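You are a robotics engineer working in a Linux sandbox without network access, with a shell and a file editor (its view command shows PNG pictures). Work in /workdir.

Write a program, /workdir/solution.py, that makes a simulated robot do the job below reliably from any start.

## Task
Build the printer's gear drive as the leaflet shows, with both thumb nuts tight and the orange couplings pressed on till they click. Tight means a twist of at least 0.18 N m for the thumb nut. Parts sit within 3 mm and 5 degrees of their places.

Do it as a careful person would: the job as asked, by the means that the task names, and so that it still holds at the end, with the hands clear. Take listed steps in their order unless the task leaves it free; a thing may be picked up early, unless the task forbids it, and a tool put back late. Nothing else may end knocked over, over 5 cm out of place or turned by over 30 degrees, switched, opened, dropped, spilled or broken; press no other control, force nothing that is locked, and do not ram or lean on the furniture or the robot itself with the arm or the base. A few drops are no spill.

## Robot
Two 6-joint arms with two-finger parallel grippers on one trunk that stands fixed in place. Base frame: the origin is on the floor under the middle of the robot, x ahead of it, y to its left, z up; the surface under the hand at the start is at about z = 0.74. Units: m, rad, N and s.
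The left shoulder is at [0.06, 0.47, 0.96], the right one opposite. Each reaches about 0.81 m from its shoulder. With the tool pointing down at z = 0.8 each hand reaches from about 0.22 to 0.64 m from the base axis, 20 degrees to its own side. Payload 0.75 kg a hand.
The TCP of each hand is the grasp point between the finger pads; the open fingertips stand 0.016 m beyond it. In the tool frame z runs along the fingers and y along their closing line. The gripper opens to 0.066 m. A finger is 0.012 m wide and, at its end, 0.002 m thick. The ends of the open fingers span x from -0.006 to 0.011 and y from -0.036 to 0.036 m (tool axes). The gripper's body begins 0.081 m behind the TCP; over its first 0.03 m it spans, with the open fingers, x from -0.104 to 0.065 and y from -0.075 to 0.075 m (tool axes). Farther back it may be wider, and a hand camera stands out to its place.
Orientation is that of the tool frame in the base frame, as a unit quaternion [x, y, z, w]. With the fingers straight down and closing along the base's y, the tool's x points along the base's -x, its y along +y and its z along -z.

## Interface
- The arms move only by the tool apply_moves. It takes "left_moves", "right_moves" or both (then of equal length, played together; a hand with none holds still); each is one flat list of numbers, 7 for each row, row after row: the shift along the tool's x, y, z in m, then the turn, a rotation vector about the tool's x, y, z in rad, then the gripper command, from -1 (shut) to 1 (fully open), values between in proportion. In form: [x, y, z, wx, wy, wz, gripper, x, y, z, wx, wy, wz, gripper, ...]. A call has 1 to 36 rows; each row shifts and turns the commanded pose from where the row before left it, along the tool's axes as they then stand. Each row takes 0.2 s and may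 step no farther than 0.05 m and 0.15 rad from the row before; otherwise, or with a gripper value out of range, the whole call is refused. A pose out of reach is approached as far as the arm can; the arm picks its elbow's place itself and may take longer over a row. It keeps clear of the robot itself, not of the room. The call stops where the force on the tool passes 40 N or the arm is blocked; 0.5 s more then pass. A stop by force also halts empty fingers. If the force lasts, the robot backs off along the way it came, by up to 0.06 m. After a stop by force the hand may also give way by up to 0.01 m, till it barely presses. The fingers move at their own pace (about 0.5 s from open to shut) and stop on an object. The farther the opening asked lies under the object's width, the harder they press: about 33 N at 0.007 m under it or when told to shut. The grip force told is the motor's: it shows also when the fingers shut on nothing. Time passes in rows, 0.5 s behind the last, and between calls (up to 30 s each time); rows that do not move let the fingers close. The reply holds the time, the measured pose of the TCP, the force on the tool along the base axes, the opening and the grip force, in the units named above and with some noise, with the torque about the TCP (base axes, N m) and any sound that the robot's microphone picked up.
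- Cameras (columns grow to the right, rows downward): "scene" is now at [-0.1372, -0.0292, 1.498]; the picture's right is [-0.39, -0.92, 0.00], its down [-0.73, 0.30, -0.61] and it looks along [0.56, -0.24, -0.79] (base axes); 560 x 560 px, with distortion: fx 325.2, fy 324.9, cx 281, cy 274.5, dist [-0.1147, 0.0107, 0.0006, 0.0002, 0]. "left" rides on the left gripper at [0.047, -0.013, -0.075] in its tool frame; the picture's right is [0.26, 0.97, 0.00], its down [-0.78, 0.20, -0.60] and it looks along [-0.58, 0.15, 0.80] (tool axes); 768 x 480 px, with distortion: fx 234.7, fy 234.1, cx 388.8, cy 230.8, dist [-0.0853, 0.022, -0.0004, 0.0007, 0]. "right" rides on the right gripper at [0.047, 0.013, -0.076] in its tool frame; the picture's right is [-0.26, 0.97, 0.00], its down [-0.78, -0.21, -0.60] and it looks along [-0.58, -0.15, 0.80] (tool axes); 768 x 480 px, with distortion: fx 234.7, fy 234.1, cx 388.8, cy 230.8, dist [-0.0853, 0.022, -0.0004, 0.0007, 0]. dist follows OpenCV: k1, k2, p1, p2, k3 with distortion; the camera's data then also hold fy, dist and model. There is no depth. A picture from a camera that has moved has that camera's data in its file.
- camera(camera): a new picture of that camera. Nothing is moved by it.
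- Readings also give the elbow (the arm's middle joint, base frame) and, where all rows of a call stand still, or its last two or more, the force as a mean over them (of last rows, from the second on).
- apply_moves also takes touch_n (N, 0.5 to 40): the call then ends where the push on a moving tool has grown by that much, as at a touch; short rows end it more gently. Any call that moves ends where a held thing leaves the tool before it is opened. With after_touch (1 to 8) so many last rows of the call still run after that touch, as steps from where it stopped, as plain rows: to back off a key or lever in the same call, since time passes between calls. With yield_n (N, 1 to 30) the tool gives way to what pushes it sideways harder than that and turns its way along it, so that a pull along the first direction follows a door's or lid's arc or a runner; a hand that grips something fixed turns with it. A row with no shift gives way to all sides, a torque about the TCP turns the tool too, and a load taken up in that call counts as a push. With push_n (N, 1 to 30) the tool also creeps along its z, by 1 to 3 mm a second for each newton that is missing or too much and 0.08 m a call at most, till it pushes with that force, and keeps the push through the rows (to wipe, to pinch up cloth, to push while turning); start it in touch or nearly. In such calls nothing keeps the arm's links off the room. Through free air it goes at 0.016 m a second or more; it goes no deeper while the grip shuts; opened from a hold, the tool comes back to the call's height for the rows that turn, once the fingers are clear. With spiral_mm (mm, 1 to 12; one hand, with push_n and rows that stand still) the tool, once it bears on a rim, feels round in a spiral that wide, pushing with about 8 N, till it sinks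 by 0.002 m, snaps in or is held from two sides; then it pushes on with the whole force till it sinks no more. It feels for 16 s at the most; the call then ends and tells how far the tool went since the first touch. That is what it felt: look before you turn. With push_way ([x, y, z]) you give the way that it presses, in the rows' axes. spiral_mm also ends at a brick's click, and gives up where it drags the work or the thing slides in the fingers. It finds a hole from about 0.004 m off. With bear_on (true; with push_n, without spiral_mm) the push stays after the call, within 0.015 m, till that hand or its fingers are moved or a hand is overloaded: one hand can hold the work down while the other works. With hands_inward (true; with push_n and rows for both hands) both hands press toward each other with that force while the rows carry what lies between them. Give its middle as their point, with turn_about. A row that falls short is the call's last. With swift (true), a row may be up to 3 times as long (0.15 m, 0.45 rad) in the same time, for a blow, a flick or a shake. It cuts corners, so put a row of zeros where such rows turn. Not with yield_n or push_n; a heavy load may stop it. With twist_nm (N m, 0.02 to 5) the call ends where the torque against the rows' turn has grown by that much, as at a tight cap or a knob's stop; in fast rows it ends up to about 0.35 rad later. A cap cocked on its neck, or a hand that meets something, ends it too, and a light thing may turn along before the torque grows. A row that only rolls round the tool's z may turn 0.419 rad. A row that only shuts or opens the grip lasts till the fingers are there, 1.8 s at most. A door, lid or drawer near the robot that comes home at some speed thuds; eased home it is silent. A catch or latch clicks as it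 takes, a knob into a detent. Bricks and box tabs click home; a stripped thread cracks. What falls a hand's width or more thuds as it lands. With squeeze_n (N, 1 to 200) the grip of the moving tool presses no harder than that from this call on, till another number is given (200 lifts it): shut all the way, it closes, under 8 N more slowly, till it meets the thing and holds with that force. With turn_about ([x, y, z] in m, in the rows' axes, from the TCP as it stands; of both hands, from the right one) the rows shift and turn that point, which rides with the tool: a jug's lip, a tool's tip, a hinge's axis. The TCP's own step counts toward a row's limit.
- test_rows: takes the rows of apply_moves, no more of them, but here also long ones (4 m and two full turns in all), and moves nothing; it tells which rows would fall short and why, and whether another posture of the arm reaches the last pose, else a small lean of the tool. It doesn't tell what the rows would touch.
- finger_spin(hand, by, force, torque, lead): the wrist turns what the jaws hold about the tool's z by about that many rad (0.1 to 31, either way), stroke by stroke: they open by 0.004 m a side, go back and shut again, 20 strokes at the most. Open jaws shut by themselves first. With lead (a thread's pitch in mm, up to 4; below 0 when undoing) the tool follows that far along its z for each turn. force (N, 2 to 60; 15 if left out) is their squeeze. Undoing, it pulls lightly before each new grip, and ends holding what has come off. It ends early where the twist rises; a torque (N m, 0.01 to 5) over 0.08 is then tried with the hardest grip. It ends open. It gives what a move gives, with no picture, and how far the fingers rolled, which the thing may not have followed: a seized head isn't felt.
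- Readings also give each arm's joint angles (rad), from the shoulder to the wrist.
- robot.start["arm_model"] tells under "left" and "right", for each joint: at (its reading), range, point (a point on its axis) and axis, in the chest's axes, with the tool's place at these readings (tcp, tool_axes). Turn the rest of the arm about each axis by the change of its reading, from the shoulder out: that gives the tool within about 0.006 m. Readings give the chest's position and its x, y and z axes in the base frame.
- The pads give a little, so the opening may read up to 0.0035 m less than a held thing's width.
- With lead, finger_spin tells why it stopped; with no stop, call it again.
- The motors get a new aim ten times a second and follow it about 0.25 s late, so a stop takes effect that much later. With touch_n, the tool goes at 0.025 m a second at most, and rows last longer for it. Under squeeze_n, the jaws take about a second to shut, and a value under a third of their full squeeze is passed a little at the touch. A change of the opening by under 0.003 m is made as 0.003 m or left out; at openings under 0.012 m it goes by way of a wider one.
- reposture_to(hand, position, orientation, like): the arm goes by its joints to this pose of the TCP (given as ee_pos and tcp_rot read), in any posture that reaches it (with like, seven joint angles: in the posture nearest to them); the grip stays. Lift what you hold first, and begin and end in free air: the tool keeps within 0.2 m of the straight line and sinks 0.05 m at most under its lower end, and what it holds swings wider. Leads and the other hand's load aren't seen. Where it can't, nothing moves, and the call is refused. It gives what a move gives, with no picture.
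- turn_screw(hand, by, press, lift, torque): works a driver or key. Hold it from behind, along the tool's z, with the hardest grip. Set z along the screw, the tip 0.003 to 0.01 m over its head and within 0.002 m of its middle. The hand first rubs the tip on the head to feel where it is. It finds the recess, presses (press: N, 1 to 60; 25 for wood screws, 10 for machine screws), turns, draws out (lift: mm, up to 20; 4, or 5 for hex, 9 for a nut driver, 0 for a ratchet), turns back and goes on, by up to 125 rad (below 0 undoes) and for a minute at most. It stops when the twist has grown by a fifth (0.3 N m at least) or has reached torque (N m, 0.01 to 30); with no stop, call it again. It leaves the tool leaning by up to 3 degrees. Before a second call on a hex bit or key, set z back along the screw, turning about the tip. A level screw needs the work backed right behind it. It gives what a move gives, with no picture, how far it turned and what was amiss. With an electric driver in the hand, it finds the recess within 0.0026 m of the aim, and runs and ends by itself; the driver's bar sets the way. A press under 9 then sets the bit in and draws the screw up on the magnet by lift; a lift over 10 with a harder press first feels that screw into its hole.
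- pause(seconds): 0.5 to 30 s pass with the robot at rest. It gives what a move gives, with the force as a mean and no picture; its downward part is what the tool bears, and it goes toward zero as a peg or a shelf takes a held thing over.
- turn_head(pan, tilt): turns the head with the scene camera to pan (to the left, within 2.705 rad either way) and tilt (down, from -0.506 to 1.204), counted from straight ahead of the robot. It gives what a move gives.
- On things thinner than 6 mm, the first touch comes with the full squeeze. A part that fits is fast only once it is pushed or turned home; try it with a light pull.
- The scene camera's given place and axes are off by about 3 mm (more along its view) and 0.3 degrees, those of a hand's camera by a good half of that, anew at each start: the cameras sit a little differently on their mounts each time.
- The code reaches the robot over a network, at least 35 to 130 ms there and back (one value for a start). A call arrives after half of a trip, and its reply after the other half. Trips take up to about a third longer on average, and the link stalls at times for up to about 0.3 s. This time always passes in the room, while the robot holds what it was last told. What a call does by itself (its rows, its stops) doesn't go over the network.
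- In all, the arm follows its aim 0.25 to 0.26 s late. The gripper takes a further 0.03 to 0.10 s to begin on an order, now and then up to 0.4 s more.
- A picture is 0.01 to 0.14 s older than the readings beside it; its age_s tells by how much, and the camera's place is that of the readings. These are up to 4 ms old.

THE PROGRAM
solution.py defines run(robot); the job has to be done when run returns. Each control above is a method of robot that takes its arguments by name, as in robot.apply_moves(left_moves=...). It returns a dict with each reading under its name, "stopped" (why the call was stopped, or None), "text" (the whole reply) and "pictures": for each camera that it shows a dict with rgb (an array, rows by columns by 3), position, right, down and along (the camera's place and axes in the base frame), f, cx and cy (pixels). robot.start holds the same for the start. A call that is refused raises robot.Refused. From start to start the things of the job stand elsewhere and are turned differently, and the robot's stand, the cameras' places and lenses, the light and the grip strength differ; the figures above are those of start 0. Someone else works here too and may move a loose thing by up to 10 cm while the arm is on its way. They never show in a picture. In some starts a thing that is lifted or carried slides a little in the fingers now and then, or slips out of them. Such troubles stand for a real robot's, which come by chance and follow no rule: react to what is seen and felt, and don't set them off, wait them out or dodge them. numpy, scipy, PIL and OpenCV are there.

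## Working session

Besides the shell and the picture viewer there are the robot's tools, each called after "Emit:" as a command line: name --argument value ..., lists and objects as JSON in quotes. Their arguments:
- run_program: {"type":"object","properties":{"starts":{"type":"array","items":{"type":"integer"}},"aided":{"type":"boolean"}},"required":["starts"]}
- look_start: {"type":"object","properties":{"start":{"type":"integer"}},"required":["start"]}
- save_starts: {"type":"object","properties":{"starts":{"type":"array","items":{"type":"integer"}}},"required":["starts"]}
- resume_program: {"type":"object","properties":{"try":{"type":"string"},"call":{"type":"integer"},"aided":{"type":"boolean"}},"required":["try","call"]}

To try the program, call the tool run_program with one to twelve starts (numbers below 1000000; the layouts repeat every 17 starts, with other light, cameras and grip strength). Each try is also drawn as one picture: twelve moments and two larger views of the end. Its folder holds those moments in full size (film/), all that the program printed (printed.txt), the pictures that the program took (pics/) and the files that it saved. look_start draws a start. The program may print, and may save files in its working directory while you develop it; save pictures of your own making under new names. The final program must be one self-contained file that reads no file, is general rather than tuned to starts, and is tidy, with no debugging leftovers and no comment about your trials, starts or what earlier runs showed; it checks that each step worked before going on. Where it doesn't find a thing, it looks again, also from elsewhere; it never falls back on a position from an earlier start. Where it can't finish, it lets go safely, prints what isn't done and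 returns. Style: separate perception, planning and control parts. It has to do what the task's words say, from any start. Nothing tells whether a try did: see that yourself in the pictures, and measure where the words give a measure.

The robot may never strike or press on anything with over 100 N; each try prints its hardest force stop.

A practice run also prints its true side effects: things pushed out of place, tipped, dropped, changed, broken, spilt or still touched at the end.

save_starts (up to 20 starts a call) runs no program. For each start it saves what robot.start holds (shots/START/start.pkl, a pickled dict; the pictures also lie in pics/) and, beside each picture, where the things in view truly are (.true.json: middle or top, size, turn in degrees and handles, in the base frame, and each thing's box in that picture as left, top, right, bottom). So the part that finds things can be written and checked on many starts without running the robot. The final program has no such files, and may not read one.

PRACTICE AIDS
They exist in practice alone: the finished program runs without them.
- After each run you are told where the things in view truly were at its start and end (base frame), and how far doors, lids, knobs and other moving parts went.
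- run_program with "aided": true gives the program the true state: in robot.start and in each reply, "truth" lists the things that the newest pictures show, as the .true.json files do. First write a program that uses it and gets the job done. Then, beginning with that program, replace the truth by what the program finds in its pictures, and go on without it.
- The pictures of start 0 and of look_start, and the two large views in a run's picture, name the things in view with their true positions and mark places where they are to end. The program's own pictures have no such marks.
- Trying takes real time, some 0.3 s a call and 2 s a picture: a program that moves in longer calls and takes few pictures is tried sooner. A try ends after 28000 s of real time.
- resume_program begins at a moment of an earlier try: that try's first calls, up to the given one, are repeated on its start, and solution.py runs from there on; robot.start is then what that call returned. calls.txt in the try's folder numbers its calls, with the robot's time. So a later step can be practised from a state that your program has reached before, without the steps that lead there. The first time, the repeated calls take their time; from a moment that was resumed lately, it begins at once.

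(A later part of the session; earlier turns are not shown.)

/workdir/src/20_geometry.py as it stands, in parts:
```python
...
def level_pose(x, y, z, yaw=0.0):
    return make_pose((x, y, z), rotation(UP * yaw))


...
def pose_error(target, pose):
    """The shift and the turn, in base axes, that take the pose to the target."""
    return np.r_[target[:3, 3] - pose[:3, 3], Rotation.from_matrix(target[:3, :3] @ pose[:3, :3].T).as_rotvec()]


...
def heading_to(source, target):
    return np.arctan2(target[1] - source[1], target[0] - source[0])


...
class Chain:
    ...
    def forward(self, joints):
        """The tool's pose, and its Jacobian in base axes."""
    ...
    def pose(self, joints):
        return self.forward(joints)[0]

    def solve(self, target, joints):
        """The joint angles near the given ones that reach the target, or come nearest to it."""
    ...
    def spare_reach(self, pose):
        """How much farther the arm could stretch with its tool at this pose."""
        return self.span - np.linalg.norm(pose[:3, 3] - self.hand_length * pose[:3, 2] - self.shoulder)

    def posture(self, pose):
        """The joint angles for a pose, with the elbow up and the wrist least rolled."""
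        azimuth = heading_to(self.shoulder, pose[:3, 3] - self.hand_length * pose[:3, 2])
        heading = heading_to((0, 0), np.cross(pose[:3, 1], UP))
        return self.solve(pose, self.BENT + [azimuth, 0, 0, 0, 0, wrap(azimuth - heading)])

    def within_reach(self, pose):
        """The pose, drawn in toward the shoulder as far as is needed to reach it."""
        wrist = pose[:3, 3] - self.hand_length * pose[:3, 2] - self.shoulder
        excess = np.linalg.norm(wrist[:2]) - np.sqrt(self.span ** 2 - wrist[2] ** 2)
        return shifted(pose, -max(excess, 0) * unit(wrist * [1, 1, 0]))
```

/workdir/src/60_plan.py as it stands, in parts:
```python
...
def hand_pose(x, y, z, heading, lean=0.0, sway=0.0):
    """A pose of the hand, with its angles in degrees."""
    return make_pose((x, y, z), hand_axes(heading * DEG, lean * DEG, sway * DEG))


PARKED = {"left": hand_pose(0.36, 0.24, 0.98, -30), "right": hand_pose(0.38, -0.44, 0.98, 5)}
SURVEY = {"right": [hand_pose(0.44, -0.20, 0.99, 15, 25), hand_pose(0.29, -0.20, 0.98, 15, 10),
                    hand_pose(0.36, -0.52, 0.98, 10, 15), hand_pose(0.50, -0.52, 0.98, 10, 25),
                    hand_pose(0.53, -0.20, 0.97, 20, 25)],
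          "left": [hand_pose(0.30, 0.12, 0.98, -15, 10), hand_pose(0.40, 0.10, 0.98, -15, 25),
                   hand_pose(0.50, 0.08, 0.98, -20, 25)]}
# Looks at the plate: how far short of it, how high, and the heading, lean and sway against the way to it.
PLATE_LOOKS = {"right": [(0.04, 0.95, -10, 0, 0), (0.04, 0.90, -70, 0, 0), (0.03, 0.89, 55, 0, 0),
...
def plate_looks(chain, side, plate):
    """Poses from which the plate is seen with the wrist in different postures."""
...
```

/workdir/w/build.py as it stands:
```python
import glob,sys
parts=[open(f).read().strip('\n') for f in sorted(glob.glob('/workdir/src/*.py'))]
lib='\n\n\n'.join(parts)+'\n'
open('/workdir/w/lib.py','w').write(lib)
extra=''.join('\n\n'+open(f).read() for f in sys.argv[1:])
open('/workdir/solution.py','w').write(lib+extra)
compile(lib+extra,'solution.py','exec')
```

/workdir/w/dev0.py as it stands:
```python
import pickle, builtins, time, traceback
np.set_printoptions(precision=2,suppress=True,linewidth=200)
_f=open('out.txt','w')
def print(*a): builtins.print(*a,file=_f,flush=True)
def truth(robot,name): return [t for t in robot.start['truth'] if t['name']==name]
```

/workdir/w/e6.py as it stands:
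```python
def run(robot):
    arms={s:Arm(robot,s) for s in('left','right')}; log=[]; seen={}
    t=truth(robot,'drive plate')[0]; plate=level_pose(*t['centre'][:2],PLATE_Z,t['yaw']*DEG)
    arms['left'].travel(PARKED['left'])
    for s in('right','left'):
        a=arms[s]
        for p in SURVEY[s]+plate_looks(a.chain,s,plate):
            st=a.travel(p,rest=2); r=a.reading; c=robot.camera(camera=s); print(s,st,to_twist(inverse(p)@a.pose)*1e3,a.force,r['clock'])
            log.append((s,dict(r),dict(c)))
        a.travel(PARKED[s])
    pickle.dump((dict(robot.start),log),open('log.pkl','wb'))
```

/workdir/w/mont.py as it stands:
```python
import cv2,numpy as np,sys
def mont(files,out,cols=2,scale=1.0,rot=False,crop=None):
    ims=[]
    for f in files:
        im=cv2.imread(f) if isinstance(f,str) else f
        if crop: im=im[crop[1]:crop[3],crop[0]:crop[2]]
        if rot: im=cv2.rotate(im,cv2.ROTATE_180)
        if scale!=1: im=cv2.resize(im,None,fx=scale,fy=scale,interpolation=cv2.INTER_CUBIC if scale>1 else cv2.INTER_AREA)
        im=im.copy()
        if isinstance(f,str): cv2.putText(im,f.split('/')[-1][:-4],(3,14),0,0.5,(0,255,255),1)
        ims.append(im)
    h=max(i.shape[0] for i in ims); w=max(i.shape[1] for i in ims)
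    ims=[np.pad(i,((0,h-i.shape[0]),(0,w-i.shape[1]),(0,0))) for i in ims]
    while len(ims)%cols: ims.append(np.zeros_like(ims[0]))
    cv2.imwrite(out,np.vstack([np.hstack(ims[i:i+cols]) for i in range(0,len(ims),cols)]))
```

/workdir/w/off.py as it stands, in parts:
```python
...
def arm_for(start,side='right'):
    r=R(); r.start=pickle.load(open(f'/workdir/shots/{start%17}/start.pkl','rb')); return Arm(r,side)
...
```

```bash
cd /workdir; cat runs/014_start9/out.txt; python3 - <<'E'
import sys; sys.path.insert(0,'w')
from off import *
f=sorted(glob.glob('runs/014_start9/pics/*.png'))[3:]
mont(f,'w/a.png',cols=4,scale=.6,rot=True)
E
```

```text
right None [-0.01  0.25  1.32 -4.33  3.52  6.58] [11.4  9.8  1.5] 4.1
right None [-0.33 -0.84 -1.35 -2.08 -6.92  0.45] [ 7.6  9.1 -0.3] 6.3
right None [  2.99   0.51   1.6  -14.03   5.78   0.48] [ 9.7 -1.3  2.8] 9.7
right None [  4.97   5.19   6.05 -13.9   14.55   7.21] [-10.8   1.4  -1.3] 11.8
right None [ -3.21   4.51  -2.61   7.47 -12.02  -7.2 ] [-10.2  -6.6  -2.3] 15.0
right None [-3.19 -3.02 -2.62  4.1  -6.61  6.58] [-10.9 -11.1  -3.7] 17.2
right None [-0.67  0.72 -0.1  -7.35 -1.61 -3.98] [3.4 1.9 5.7] 20.4
right None [ 0.21  1.42  0.2  -3.84  4.17 -5.  ] [-5.5 -6.5  1.7] 25.6
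right None [ 0.39 -0.76  0.8  -2.65 -1.75  7.05] [-11.6 -11.8  -3. ] 28.9
right None [-2.22  0.94 -1.89 -0.71 -1.5  -1.26] [10.3 11.9 -0.7] 31.2
right None [ 1.68 -2.53  2.28 -0.11  5.47  9.93] [-12.2  -8.7  -0.1] 33.7
left None [  4.12  -0.06   4.36 -16.46   2.67   0.7 ] [-6.1  9.2 -2.2] 38.4
left None [-3.01  4.49 -0.71 -3.57  4.2  -3.5 ] [-7.5  9.  -1.7] 40.4
left None [-0.83  0.54  0.26  6.34 -3.89 -5.94] [-13.2  13.3  -4.6] 42.1
left None [-2.37 -3.72  0.58  0.43  0.14  8.35] [  9.  -14.8  -0.8] 44.9
left None [-0.49  1.27  1.59  1.35 -1.69  6.43] [-6.8 15.3 -1.3] 48.1
left None [   4.33   -2.38   -0.89  257.76  258.99 2509.04] [ 10.8 -17.   -1.1] 55.6
```

View /workdir/w/a.png

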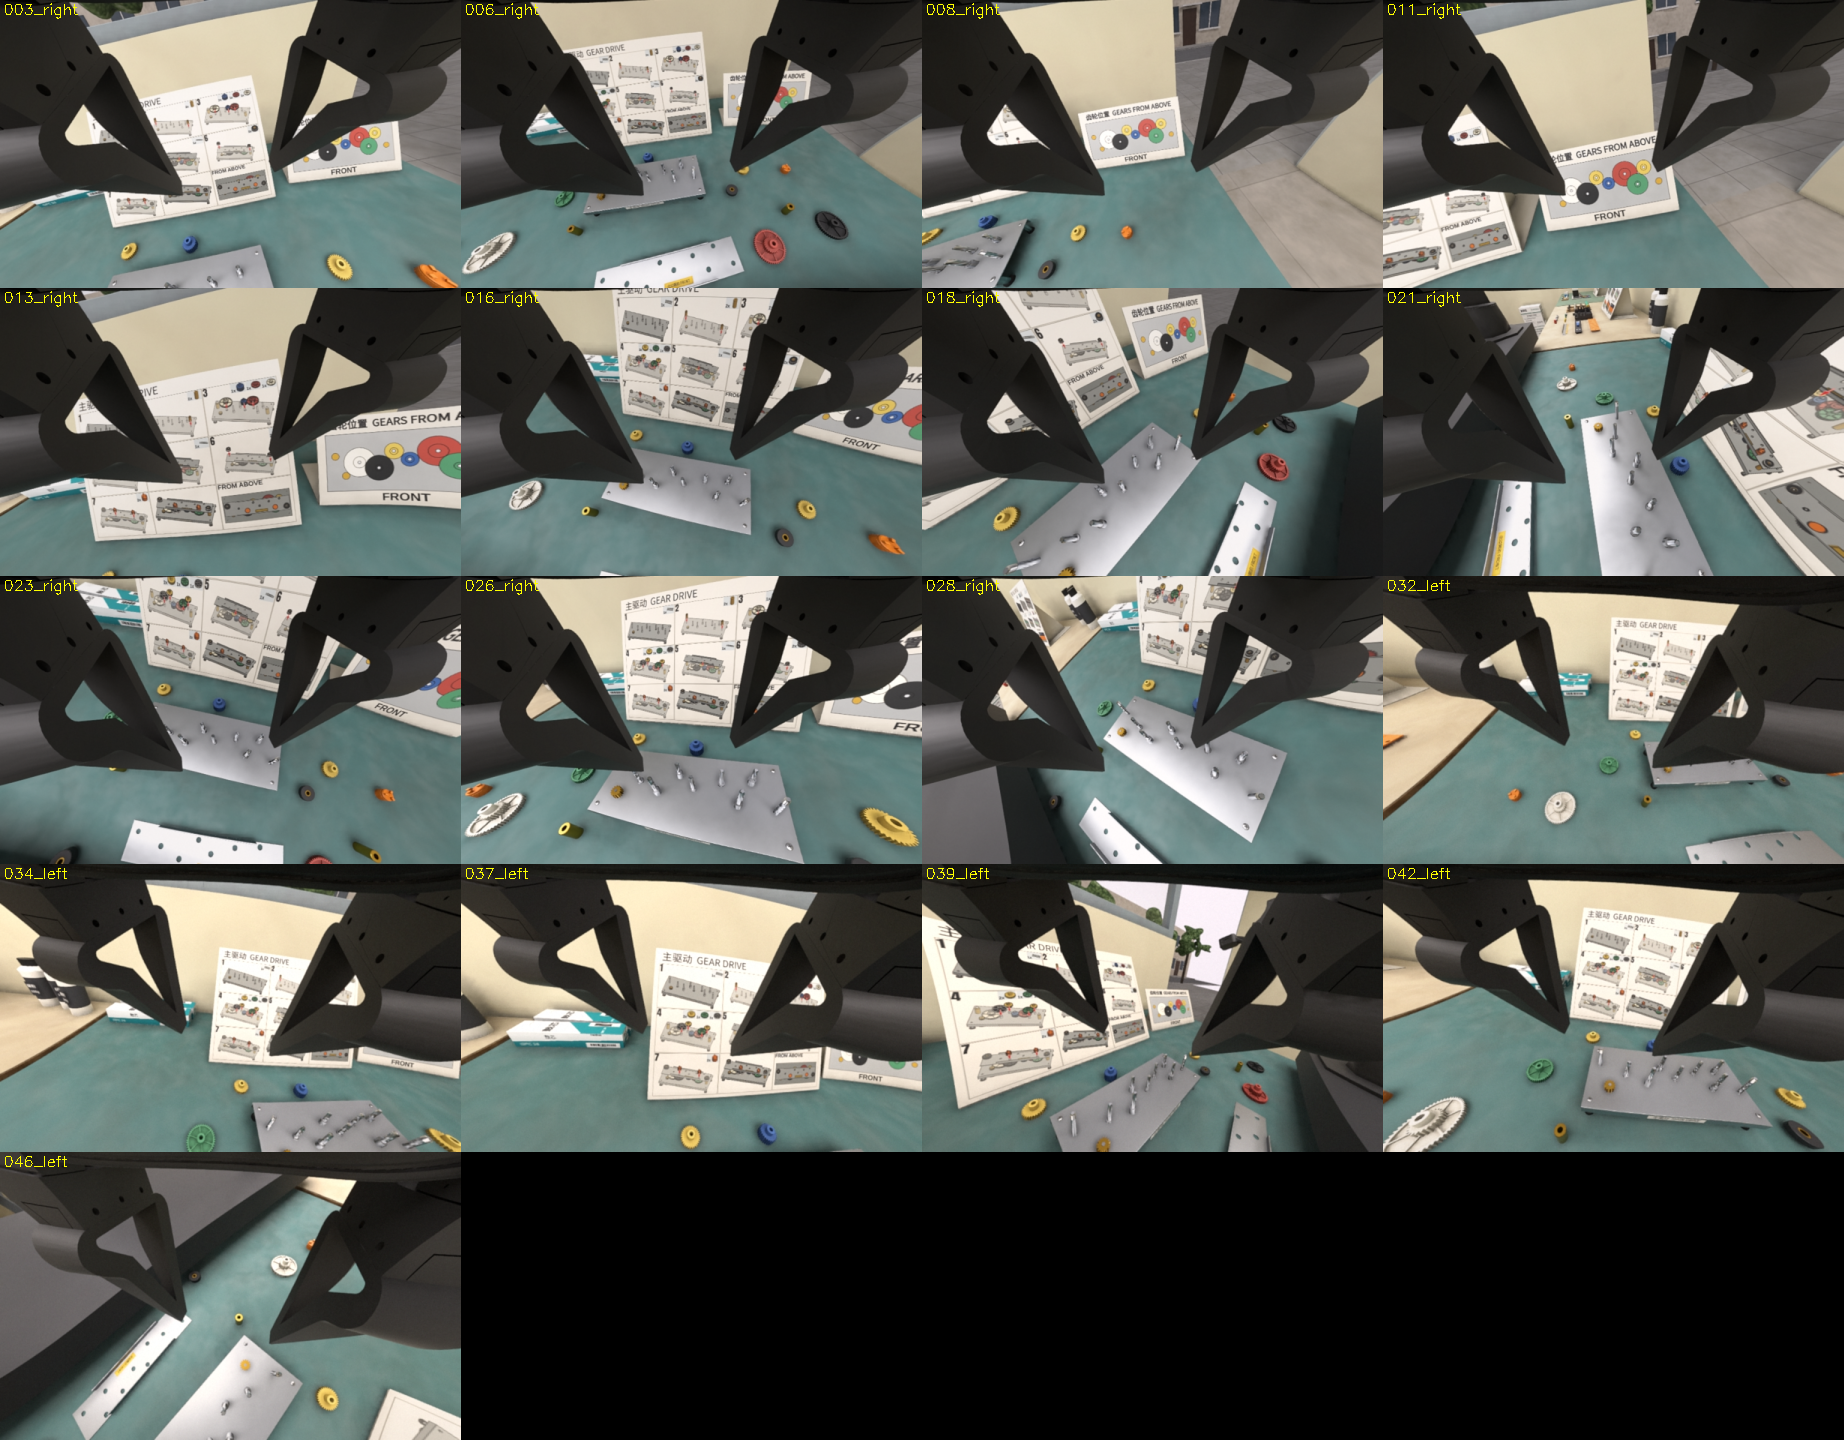

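```bash
cd /workdir; python3 - <<'E'
p='/workdir/src/20_geometry.py'; s=open(p).read()
a=s.index('        heading = heading_to((0, 0), np.cross'); b=s.index('    def within_reach')
s=s[:a]+'''        joints = self.BENT + [azimuth * self.axes[0, 2], 0, 0, 0, 0, 0]
        unrolled, jacobian = self.forward(joints)
        sine = np.cross(unrolled[:3, 1], pose[:3, 1]) @ jacobian[3:, 5]
        joints[5] = np.arctan2(sine, unrolled[:3, 1] @ pose[:3, 1])
        return self.solve(pose, joints)

'''+s[b:]
open(p,'w').write(s)
p='/workdir/src/60_plan.py'; s=open(p).read()
a=s.index('SURVEY ='); b=s.index('# Looks at')
s=s[:a]+'''SURVEY = {"right": [hand_pose(0.38, -0.20, 1.00, 15, 15), hand_pose(0.52, -0.20, 0.97, 20, 22),
                    hand_pose(0.32, -0.22, 0.98, 85, 15), hand_pose(0.34, -0.32, 0.98, -75, 15),
                    hand_pose(0.38, -0.56, 0.98, 10, 10), hand_pose(0.50, -0.50, 0.98, 10, 20)],
          "left": [hand_pose(0.32, 0.06, 0.98, 65, 15), hand_pose(0.34, 0.12, 0.98, -15, 12),
                   hand_pose(0.48, 0.08, 0.98, -20, 22)]}
'''+s[b:]
open(p,'w').write(s)
E
python3 w/build.py w/dev0.py w/e6.py; python3 - <<'E'
import sys; sys.path.insert(0,'w')
from off import *
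for s in('left','right'):
    a=arm_for(0,s); print(a.chain.axes.round(2).tolist())
    for p in SURVEY[s]+plate_looks(a.chain,s,level_pose(.55,-.15,.774,1.5)): q=a.chain.posture(p); print(s,q,np.abs(pose_error(p,a.chain.pose(q))).max()<1e-4,p[:3,3],round(a.chain.spare_reach(p),3))
E
```

```text
[[0.0, 0.0, -1.0], [0.81, 0.58, 0.0], [0.81, 0.58, 0.0], [-0.58, 0.81, 0.08], [0.81, 0.58, 0.0], [0.01, -0.01, 1.0]]
left [ 1.09  0.58  1.   -0.21  1.71  2.21] True [0.32 0.06 0.98] 0.036
left [ 0.96  0.22  1.57 -0.14  1.19  0.73] True [0.34 0.12 0.98] 0.126
left [ 0.81  0.54  1.1  -0.18  1.16  0.5 ] True [0.48 0.08 0.98] 0.049
left [ 0.9   0.79  0.84 -0.    0.91 -0.  ] True [ 0.47 -0.05  0.95] 0.019
left [ 0.99  0.8   0.84 -0.29  1.31  1.  ] True [0.43 0.01 0.92] 0.019
left [ 0.81  0.81  0.84  0.33  1.19 -0.86] True [ 0.44 -0.02  0.92] 0.019
[[0.0, 0.0, 1.0], [-0.66, 0.75, 0.0], [-0.66, 0.75, 0.0], [0.75, 0.66, -0.1], [-0.66, 0.75, -0.0], [-0.01, -0.01, -1.0]]
right [ 0.76  0.07  1.71 -0.14  1.13  0.54] True [ 0.38 -0.2   1.  ] 0.154
right [ 0.56  0.38  1.4  -0.09  0.99  0.25] True [ 0.52 -0.2   0.97] 0.094
right [ 0.66 -0.07  1.95  0.21  1.09 -0.91] True [ 0.32 -0.22  0.98] 0.207
right [ 0.64 -0.04  1.91 -0.25  1.37  2.01] True [ 0.34 -0.32  0.98] 0.198
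right [-0.32 -0.15  2.02  0.09  1.12 -0.53] True [ 0.38 -0.56  0.98] 0.223
right [-0.11  0.09  1.77  0.12  0.95 -0.34] True [ 0.5  -0.5   0.98] 0.165
right [0.58 0.72 0.84 0.   1.58 0.17] True [ 0.51 -0.17  0.95] 0.019
right [0.58 0.75 0.95 0.   1.44 1.22] True [ 0.52 -0.17  0.9 ] 0.031
right [ 0.58  0.8   0.89 -0.    1.45 -0.96] True [ 0.52 -0.17  0.89] 0.024
right [0.57 0.76 0.84 0.03 1.74 0.16] True [ 0.49 -0.19  0.93] 0.019
right [ 0.6   0.59  1.26 -0.06  1.03  0.21] True [ 0.52 -0.17  0.9 ] 0.072
right [ 0.46  0.83  0.84  0.32  1.6  -0.39] True [ 0.51 -0.17  0.9 ] 0.019
```

Emit:
run_program --starts '[101,102,103,104,105,106,107,108,109]' --aided true

```text
start 101: the program ran to its end; ended at 65 s after 39 calls; force stops 0; side effects: none; picture: runs/015_start101/film.png
truly, at the start (base frame, m): drive plate middle [0.522, -0.229, 0.778], turned -61.0 degrees; white double gear middle [0.438, 0.142, 0.753], turned -145.0 degrees; black drum gear middle [0.604, -0.485, 0.749], turned 81.0 degrees; yellow idler gear middle [0.467, -0.005, 0.749], turned -146.0 degrees; tall blue gear middle [0.525, -0.573, 0.753], turned -50.0 degrees; red double gear middle [0.525, -0.454, 0.753], turned -10.0 degrees; green fuser gear middle [0.544, -0.009, 0.749], turned 28.0 degrees; yellow idler gear middle [0.437, -0.606, 0.749], turned -143.0 degrees; gear cover middle [0.328, -0.172, 0.745], turned -81.0 degrees; brass spacer middle [0.535, 0.045, 0.755], turned 2.0 degrees; brass spacer middle [0.528, -0.395, 0.755], turned -143.0 degrees; thumb nut middle [0.403, 0.03, 0.747], turned 100.0 degrees; drive coupling middle [0.291, 0.217, 0.749], turned 67.0 degrees; thumb nut middle [0.423, -0.471, 0.747], turned 102.0 degrees; drive coupling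 middle [0.331, -0.36, 0.749], turned -98.0 degrees
truly, at the end (base frame, m): drive plate middle [0.522, -0.229, 0.778], turned -61.0 degrees; white double gear middle [0.438, 0.142, 0.753], turned -145.0 degrees; black drum gear middle [0.604, -0.485, 0.749], turned 81.0 degrees; yellow idler gear middle [0.467, -0.005, 0.749], turned -146.0 degrees; tall blue gear middle [0.525, -0.573, 0.753], turned -50.0 degrees; red double gear middle [0.525, -0.454, 0.753], turned -10.0 degrees; green fuser gear middle [0.544, -0.009, 0.749], turned 28.0 degrees; yellow idler gear middle [0.437, -0.606, 0.749], turned -143.0 degrees; gear cover middle [0.328, -0.172, 0.745], turned -81.0 degrees; brass spacer middle [0.528, -0.395, 0.755], turned -143.0 degrees; thumb nut middle [0.403, 0.03, 0.747], turned 100.0 degrees; drive coupling middle [0.291, 0.217, 0.749], turned 67.0 degrees; thumb nut middle [0.423, -0.471, 0.747], turned 102.0 degrees; drive coupling middle [0.331, -0.36, 0.749], turned -98.0 degrees; gear chart middle [0.764, -0.565, 0.816], turned -107.0 degrees

start 102: the program ran to its end; ended at 66 s after 39 calls; force stops 0; side effects: none; picture: runs/015_start102/film.png
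truly, at the start (base frame, m): drive plate middle [0.464, -0.285, 0.778], turned -78.0 degrees; white double gear middle [0.297, 0.155, 0.753], turned -144.0 degrees; black drum gear middle [0.294, -0.563, 0.749], turned 156.0 degrees; yellow idler gear middle [0.449, 0.099, 0.749], turned 86.0 degrees; tall blue gear middle [0.392, -0.651, 0.753], turned 91.0 degrees; red double gear middle [0.586, -0.491, 0.753], turned 102.0 degrees; green fuser gear middle [0.501, -0.06, 0.749], turned -156.0 degrees; yellow idler gear middle [0.462, -0.459, 0.749], turned 85.0 degrees; gear cover middle [0.325, -0.264, 0.745], turned -87.0 degrees; brass spacer middle [0.49, 0.091, 0.755], turned 125.0 degrees; brass spacer middle [0.329, -0.068, 0.755], turned 129.0 degrees; thumb nut middle [0.339, 0.086, 0.747], turned -6.0 degrees; drive coupling middle [0.416, -0.111, 0.749], turned 46.0 degrees; thumb nut middle [0.244, -0.285, 0.747], turned 0.0 degrees; drive coupling middle [0.268, -0.625, 0.749], turned -152.0 degrees
truly, at the end (base frame, m): drive plate middle [0.464, -0.285, 0.778], turned -78.0 degrees; white double gear middle [0.297, 0.155, 0.753], turned -144.0 degrees; black drum gear middle [0.294, -0.563, 0.749], turned 156.0 degrees; yellow idler gear middle [0.449, 0.099, 0.749], turned 86.0 degrees; tall blue gear middle [0.392, -0.651, 0.753], turned 91.0 degrees; red double gear middle [0.586, -0.491, 0.753], turned 102.0 degrees; green fuser gear middle [0.501, -0.06, 0.749], turned -156.0 degrees; yellow idler gear middle [0.462, -0.459, 0.749], turned 85.0 degrees; gear cover middle [0.325, -0.264, 0.745], turned -87.0 degrees; brass spacer middle [0.49, 0.091, 0.755], turned 125.0 degrees; brass spacer middle [0.329, -0.068, 0.755], turned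 129.0 degrees; thumb nut middle [0.339, 0.086, 0.747], turned -6.0 degrees; drive coupling middle [0.416, -0.111, 0.749], turned 46.0 degrees; thumb nut middle [0.244, -0.285, 0.747], turned 0.0 degrees; drive coupling middle [0.268, -0.625, 0.749], turned -152.0 degrees; leaflet middle [0.735, -0.213, 0.873], turned -91.0 degrees

start 103: the program ran to its end; ended at 66 s after 39 calls; force stops 0; side effects: none; picture: runs/015_start103/film.png
truly, at the start (base frame, m): drive plate middle [0.533, -0.224, 0.778], turned -98.0 degrees; white double gear middle [0.42, 0.209, 0.753], turned 122.0 degrees; black drum gear middle [0.382, -0.663, 0.749], turned -95.0 degrees; yellow idler gear middle [0.511, 0.008, 0.749], turned -135.0 degrees; tall blue gear middle [0.383, -0.543, 0.753], turned 52.0 degrees; red double gear middle [0.561, -0.509, 0.753], turned -56.0 degrees; green fuser gear middle [0.304, 0.1, 0.749], turned 116.0 degrees; yellow idler gear middle [0.569, -0.412, 0.749], turned -71.0 degrees; gear cover middle [0.399, -0.227, 0.745], turned -83.0 degrees; brass spacer middle [0.46, -0.023, 0.755], turned -30.0 degrees; brass spacer middle [0.523, -0.569, 0.755], turned 36.0 degrees; thumb nut middle [0.315, -0.113, 0.747], turned -171.0 degrees; drive coupling middle [0.537, -0.056, 0.749], turned 117.0 degrees; thumb nut middle [0.292, -0.51, 0.747], turned -22.0 degrees; drive coupling middle [0.344, -0.485, 0.749], turned -129.0 degrees; leaflet middle [0.778, -0.222, 0.873], turned -98.0 degrees
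truly, at the end (base frame, m): drive plate middle [0.533, -0.224, 0.778], turned -98.0 degrees; white double gear middle [0.42, 0.209, 0.753], turned 122.0 degrees; black drum gear middle [0.382, -0.663, 0.749], turned -95.0 degrees; yellow idler gear middle [0.511, 0.008, 0.749], turned -135.0 degrees; tall blue gear middle [0.383, -0.543, 0.753], turned 52.0 degrees; red double gear middle [0.561, -0.509, 0.753], turned -56.0 degrees; green fuser gear middle [0.304, 0.1, 0.749], turned 116.0 degrees; yellow idler gear middle [0.569, -0.412, 0.749], turned -71.0 degrees; gear cover middle [0.399, -0.227, 0.745], turned -83.0 degrees; brass spacer middle [0.46, -0.023, 0.755], turned -30.0 degrees; brass spacer middle [0.523, -0.569, 0.755], turned 36.0 degrees; thumb nut middle [0.315, -0.113, 0.747], turned -171.0 degrees; drive coupling middle [0.537, -0.056, 0.749], turned 117.0 degrees; thumb nut middle [0.292, -0.51, 0.747], turned -22.0 degrees; drive coupling middle [0.344, -0.485, 0.749], turned -129.0 degrees; gear chart middle [0.72, -0.629, 0.816], turned -88.0 degrees

start 104: the program ran to its end; ended at 69 s after 39 calls; force stops 0; side effects: none; picture: runs/015_start104/film.png
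truly, at the start (base frame, m): drive plate middle [0.504, -0.17, 0.778], turned 76.0 degrees; white double gear middle [0.503, 0.038, 0.753], turned 4.0 degrees; black drum gear middle [0.492, -0.401, 0.749], turned -3.0 degrees; yellow idler gear middle [0.484, 0.146, 0.749], turned 104.0 degrees; tall blue gear middle [0.279, -0.16, 0.753], turned 130.0 degrees; red double gear middle [0.606, -0.37, 0.753], turned -100.0 degrees; green fuser gear middle [0.348, 0.021, 0.749], turned -155.0 degrees; yellow idler gear middle [0.466, -0.483, 0.749], turned 59.0 degrees; gear cover middle [0.367, -0.171, 0.745], turned -95.0 degrees; brass spacer middle [0.432, 0.105, 0.755], turned -48.0 degrees; brass spacer middle [0.415, -0.405, 0.755], turned -71.0 degrees; thumb nut middle [0.665, 0.093, 0.747], turned 150.0 degrees; drive coupling middle [0.412, 0.011, 0.749], turned -171.0 degrees; thumb nut middle [0.413, -0.508, 0.747], turned -85.0 degrees; drive coupling middle [0.339, -0.351, 0.749], turned 26.0 degrees
truly, at the end (base frame, m): drive plate middle [0.504, -0.17, 0.778], turned 76.0 degrees; white double gear middle [0.503, 0.038, 0.753], turned 4.0 degrees; black drum gear middle [0.492, -0.401, 0.749], turned -3.0 degrees; yellow idler gear middle [0.484, 0.146, 0.749], turned 104.0 degrees; tall blue gear middle [0.279, -0.16, 0.753], turned 130.0 degrees; red double gear middle [0.606, -0.37, 0.753], turned -100.0 degrees; green fuser gear middle [0.348, 0.021, 0.749], turned -155.0 degrees; yellow idler gear middle [0.466, -0.483, 0.749], turned 59.0 degrees; gear cover middle [0.367, -0.171, 0.745], turned -95.0 degrees; brass spacer middle [0.432, 0.105, 0.755], turned -48.0 degrees; brass spacer middle [0.415, -0.405, 0.755], turned -71.0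 degrees; thumb nut middle [0.665, 0.093, 0.747], turned 150.0 degrees; drive coupling middle [0.412, 0.011, 0.749], turned -171.0 degrees; thumb nut middle [0.413, -0.508, 0.747], turned -85.0 degrees; drive coupling middle [0.339, -0.351, 0.749], turned 26.0 degrees

start 105: the program ran to its end; ended at 68 s after 39 calls; force stops 0; side effects: none; picture: runs/015_start105/film.png
truly, at the start (base frame, m): drive plate middle [0.523, -0.155, 0.778], turned 99.0 degrees; white double gear middle [0.414, 0.072, 0.753], turned 63.0 degrees; black drum gear middle [0.291, -0.49, 0.749], turned -45.0 degrees; yellow idler gear middle [0.296, 0.14, 0.749], turned 4.0 degrees; red double gear middle [0.528, -0.354, 0.753], turned -31.0 degrees; green fuser gear middle [0.41, 0.284, 0.749], turned -50.0 degrees; yellow idler gear middle [0.634, -0.367, 0.749], turned 7.0 degrees; gear cover middle [0.311, -0.09, 0.745], turned -95.0 degrees; brass spacer middle [0.335, 0.069, 0.755], turned -12.0 degrees; brass spacer middle [0.621, -0.249, 0.755], turned 162.0 degrees; thumb nut middle [0.57, 0.225, 0.747], turned 161.0 degrees; drive coupling middle [0.286, 0.227, 0.749], turned 74.0 degrees; thumb nut middle [0.452, -0.514, 0.747], turned 15.0 degrees; boxed imaging drum middle [0.84, 0.295, 0.765], turned 3.0 degrees
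truly, at the end (base frame, m): drive plate middle [0.523, -0.155, 0.778], turned 99.0 degrees; white double gear middle [0.414, 0.072, 0.753], turned 63.0 degrees; black drum gear middle [0.291, -0.49, 0.749], turned -45.0 degrees; yellow idler gear middle [0.296, 0.14, 0.749], turned 4.0 degrees; tall blue gear middle [0.594, -0.426, 0.753], turned 151.0 degrees; red double gear middle [0.528, -0.354, 0.753], turned -31.0 degrees; green fuser gear middle [0.41, 0.284, 0.749], turned -50.0 degrees; yellow idler gear middle [0.634, -0.367, 0.749], turned 7.0 degrees; gear cover middle [0.311, -0.09, 0.745], turned -95.0 degrees; brass spacer middle [0.335, 0.069, 0.755], turned -12.0 degrees; brass spacer middle [0.621, -0.249, 0.755], turned 162.0 degrees; thumb nut middle [0.57, 0.225, 0.747], turned 161.0 degrees; drive coupling middle [0.286, 0.227, 0.749], turned 74.0 degrees; thumb nut middle [0.452, -0.514, 0.747], turned 15.0 degrees; drive coupling middle [0.506, -0.478, 0.749], turned -52.0 degrees; gear chart middle [0.746, -0.529, 0.816], turned -85.0 degrees

start 106: the program ran to its end; ended at 66 s after 39 calls; force stops 0; side effects: none; picture: runs/015_start106/film.png
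truly, at the start (base frame, m): drive plate middle [0.5, -0.205, 0.778], turned -94.0 degrees; white double gear middle [0.613, 0.074, 0.753], turned 56.0 degrees; black drum gear middle [0.615, -0.203, 0.749], turned -104.0 degrees; yellow idler gear middle [0.376, 0.131, 0.749], turned 58.0 degrees; tall blue gear middle [0.562, -0.468, 0.753], turned 56.0 degrees; red double gear middle [0.467, -0.393, 0.753], turned 118.0 degrees; green fuser gear middle [0.524, 0.055, 0.749], turned -160.0 degrees; yellow idler gear middle [0.321, -0.519, 0.749], turned -158.0 degrees; gear cover middle [0.348, -0.173, 0.745], turned -78.0 degrees; brass spacer middle [0.337, 0.264, 0.755], turned 52.0 degrees; brass spacer middle [0.625, -0.263, 0.755], turned 59.0 degrees; thumb nut middle [0.63, -0.07, 0.747], turned 164.0 degrees; drive coupling middle [0.434, 0.216, 0.749], turned 52.0 degrees; thumb nut middle [0.518, -0.528, 0.747], turned 148.0 degrees; drive coupling middle [0.4, -0.44, 0.749], turned -169.0 degrees
truly, at the end (base frame, m): drive plate middle [0.5, -0.205, 0.778], turned -94.0 degrees; white double gear middle [0.613, 0.074, 0.753], turned 56.0 degrees; black drum gear middle [0.615, -0.203, 0.749], turned -104.0 degrees; yellow idler gear middle [0.376, 0.131, 0.749], turned 58.0 degrees; tall blue gear middle [0.562, -0.468, 0.753], turned 56.0 degrees; red double gear middle [0.467, -0.393, 0.753], turned 118.0 degrees; green fuser gear middle [0.524, 0.055, 0.749], turned -160.0 degrees; yellow idler gear middle [0.321, -0.519, 0.749], turned -158.0 degrees; gear cover middle [0.348, -0.173, 0.745], turned -78.0 degrees; brass spacer middle [0.337, 0.264, 0.755], turned 52.0 degrees; brass spacer middle [0.625, -0.263, 0.755], turned 59.0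 degrees; thumb nut middle [0.63, -0.07, 0.747], turned 164.0 degrees; drive coupling middle [0.434, 0.216, 0.749], turned 52.0 degrees; thumb nut middle [0.518, -0.528, 0.747], turned 148.0 degrees; drive coupling middle [0.4, -0.44, 0.749], turned -169.0 degrees; gear chart middle [0.72, -0.584, 0.816], turned -103.0 degrees

start 107: the program ran to its end; ended at 69 s after 39 calls; force stops 0; side effects: none; picture: runs/015_start107/film.png
truly, at the start (base frame, m): drive plate middle [0.546, -0.149, 0.778], turned 85.0 degrees; white double gear middle [0.585, 0.041, 0.753], turned 41.0 degrees; black drum gear middle [0.378, -0.306, 0.749], turned 108.0 degrees; yellow idler gear middle [0.432, 0.103, 0.749], turned -77.0 degrees; tall blue gear middle [0.377, -0.471, 0.753], turned 98.0 degrees; red double gear middle [0.479, -0.481, 0.753], turned -118.0 degrees; green fuser gear middle [0.295, -0.046, 0.749], turned -67.0 degrees; yellow idler gear middle [0.335, -0.223, 0.749], turned 112.0 degrees; gear cover middle [0.419, -0.11, 0.745], turned -94.0 degrees; brass spacer middle [0.445, 0.203, 0.755], turned 36.0 degrees; brass spacer middle [0.363, -0.539, 0.755], turned -11.0 degrees; thumb nut middle [0.495, 0.126, 0.747], turned -166.0 degrees; drive coupling middle [0.471, 0.048, 0.749], turned 80.0 degrees; thumb nut middle [0.618, -0.438, 0.747], turned -129.0 degrees; drive coupling middle [0.383, -0.374, 0.749], turned -108.0 degrees
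truly, at the end (base frame, m): drive plate middle [0.546, -0.149, 0.778], turned 85.0 degrees; white double gear middle [0.585, 0.041, 0.753], turned 41.0 degrees; black drum gear middle [0.378, -0.306, 0.749], turned 108.0 degrees; yellow idler gear middle [0.432, 0.103, 0.749], turned -77.0 degrees; tall blue gear middle [0.377, -0.471, 0.753], turned 98.0 degrees; red double gear middle [0.479, -0.481, 0.753], turned -118.0 degrees; green fuser gear middle [0.295, -0.046, 0.749], turned -67.0 degrees; yellow idler gear middle [0.335, -0.223, 0.749], turned 112.0 degrees; gear cover middle [0.419, -0.11, 0.745], turned -94.0 degrees; brass spacer middle [0.445, 0.203, 0.755], turned 36.0 degrees; brass spacer middle [0.363, -0.539, 0.755], turned -11.0 degrees; thumb nut middle [0.495, 0.126, 0.747], turned -166.0 degrees; drive coupling middle [0.471, 0.048, 0.749], turned 80.0 degrees; thumb nut middle [0.618, -0.438, 0.747], turned -129.0 degrees; drive coupling middle [0.383, -0.374, 0.749], turned -108.0 degrees

start 108: the program ran to its end; ended at 67 s after 39 calls; force stops 0; side effects: none; picture: runs/015_start108/film.png
truly, at the start (base frame, m): drive plate middle [0.515, -0.286, 0.778], turned 96.0 degrees; white double gear middle [0.419, 0.18, 0.753], turned -140.0 degrees; black drum gear middle [0.391, -0.344, 0.749], turned -46.0 degrees; yellow idler gear middle [0.384, 0.264, 0.749], turned 138.0 degrees; tall blue gear middle [0.466, -0.012, 0.753], turned 73.0 degrees; red double gear middle [0.36, -0.522, 0.753], turned -53.0 degrees; green fuser gear middle [0.342, 0.054, 0.749], turned -165.0 degrees; yellow idler gear middle [0.407, -0.045, 0.749], turned 38.0 degrees; gear cover middle [0.277, -0.12, 0.745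], turned -94.0 degrees; brass spacer middle [0.504, 0.028, 0.755], turned 166.0 degrees; brass spacer middle [0.395, -0.267, 0.755], turned 92.0 degrees; thumb nut middle [0.546, -0.114, 0.747], turned -167.0 degrees; drive coupling middle [0.522, 0.213, 0.749], turned 129.0 degrees; thumb nut middle [0.268, -0.319, 0.747], turned 75.0 degrees; drive coupling middle [0.264, -0.387, 0.749], turned 14.0 degrees
truly, at the end (base frame, m): drive plate middle [0.515, -0.286, 0.778], turned 96.0 degrees; white double gear middle [0.419, 0.18, 0.753], turned -140.0 degrees; black drum gear middle [0.391, -0.344, 0.749], turned -46.0 degrees; yellow idler gear middle [0.384, 0.264, 0.749], turned 138.0 degrees; tall blue gear middle [0.466, -0.012, 0.753], turned 73.0 degrees; red double gear middle [0.36, -0.522, 0.753], turned -53.0 degrees; green fuser gear middle [0.342, 0.054, 0.749], turned -165.0 degrees; yellow idler gear middle [0.407, -0.045, 0.749], turned 38.0 degrees; gear cover middle [0.277, -0.12, 0.745], turned -94.0 degrees; brass spacer middle [0.504, 0.028, 0.755], turned 166.0 degrees; brass spacer middle [0.395, -0.267, 0.755], turned 92.0 degrees; thumb nut middle [0.546, -0.114, 0.747], turned -167.0 degrees; drive coupling middle [0.522, 0.213, 0.749], turned 129.0 degrees; thumb nut middle [0.268, -0.319, 0.747], turned 75.0 degrees; drive coupling middle [0.264, -0.387, 0.749], turned 14.0 degrees; gear chart middle [0.738, -0.51, 0.816], turned -94.0 degrees

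start 109: the program ran to its end; ended at 68 s after 39 calls; force stops 0; side effects: none; picture: runs/015_start109/film.png
truly, at the start (base frame, m): drive plate middle [0.527, -0.161, 0.778], turned 92.0 degrees; white double gear middle [0.456, 0.149, 0.753], turned 173.0 degrees; black drum gear middle [0.593, -0.453, 0.749], turned 55.0 degrees; yellow idler gear middle [0.42, 0.061, 0.749], turned 160.0 degrees; tall blue gear middle [0.37, -0.294, 0.753], turned -74.0 degrees; red double gear middle [0.496, -0.405, 0.753], turned -16.0 degrees; green fuser gear middle [0.531, 0.016, 0.749], turned 69.0 degrees; yellow idler gear middle [0.297, -0.301, 0.749], turned -26.0 degrees; gear cover middle [0.318, -0.022, 0.745], turned -76.0 degrees; brass spacer middle [0.293, 0.262, 0.755], turned -174.0 degrees; brass spacer middle [0.381, -0.243, 0.755], turned -44.0 degrees; thumb nut middle [0.503, 0.248, 0.747], turned -70.0 degrees; drive coupling middle [0.327, 0.222, 0.749], turned -86.0 degrees; thumb nut middle [0.618, -0.157, 0.747], turned -110.0 degrees; drive coupling middle [0.49, -0.539, 0.749], turned -177.0 degrees; leaflet middle [0.768, -0.044, 0.873], turned -89.0 degrees
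truly, at the end (base frame, m): drive plate middle [0.527, -0.161, 0.778], turned 92.0 degrees; white double gear middle [0.456, 0.149, 0.753], turned 173.0 degrees; black drum gear middle [0.593, -0.453, 0.749], turned 55.0 degrees; yellow idler gear middle [0.42, 0.061, 0.749], turned 160.0 degrees; tall blue gear middle [0.37, -0.294, 0.753], turned -74.0 degrees; red double gear middle [0.496, -0.405, 0.753], turned -16.0 degrees; green fuser gear middle [0.531, 0.016, 0.749], turned 69.0 degrees; yellow idler gear middle [0.297, -0.301, 0.749], turned -26.0 degrees; gear cover middle [0.318, -0.022, 0.745], turned -76.0 degrees; brass spacer middle [0.293, 0.262, 0.755], turned -174.0 degrees; brass spacer middle [0.381, -0.243, 0.755], turned -44.0 degrees; thumb nut middle [0.503, 0.248, 0.747], turned -70.0 degrees; drive coupling middle [0.327, 0.222, 0.749], turned -86.0 degrees; thumb nut middle [0.618, -0.157, 0.747], turned -110.0 degrees; drive coupling middle [0.49, -0.539, 0.749], turned -177.0 degrees; gear chart middle [0.776, -0.488, 0.816], turned -116.0 degrees
```

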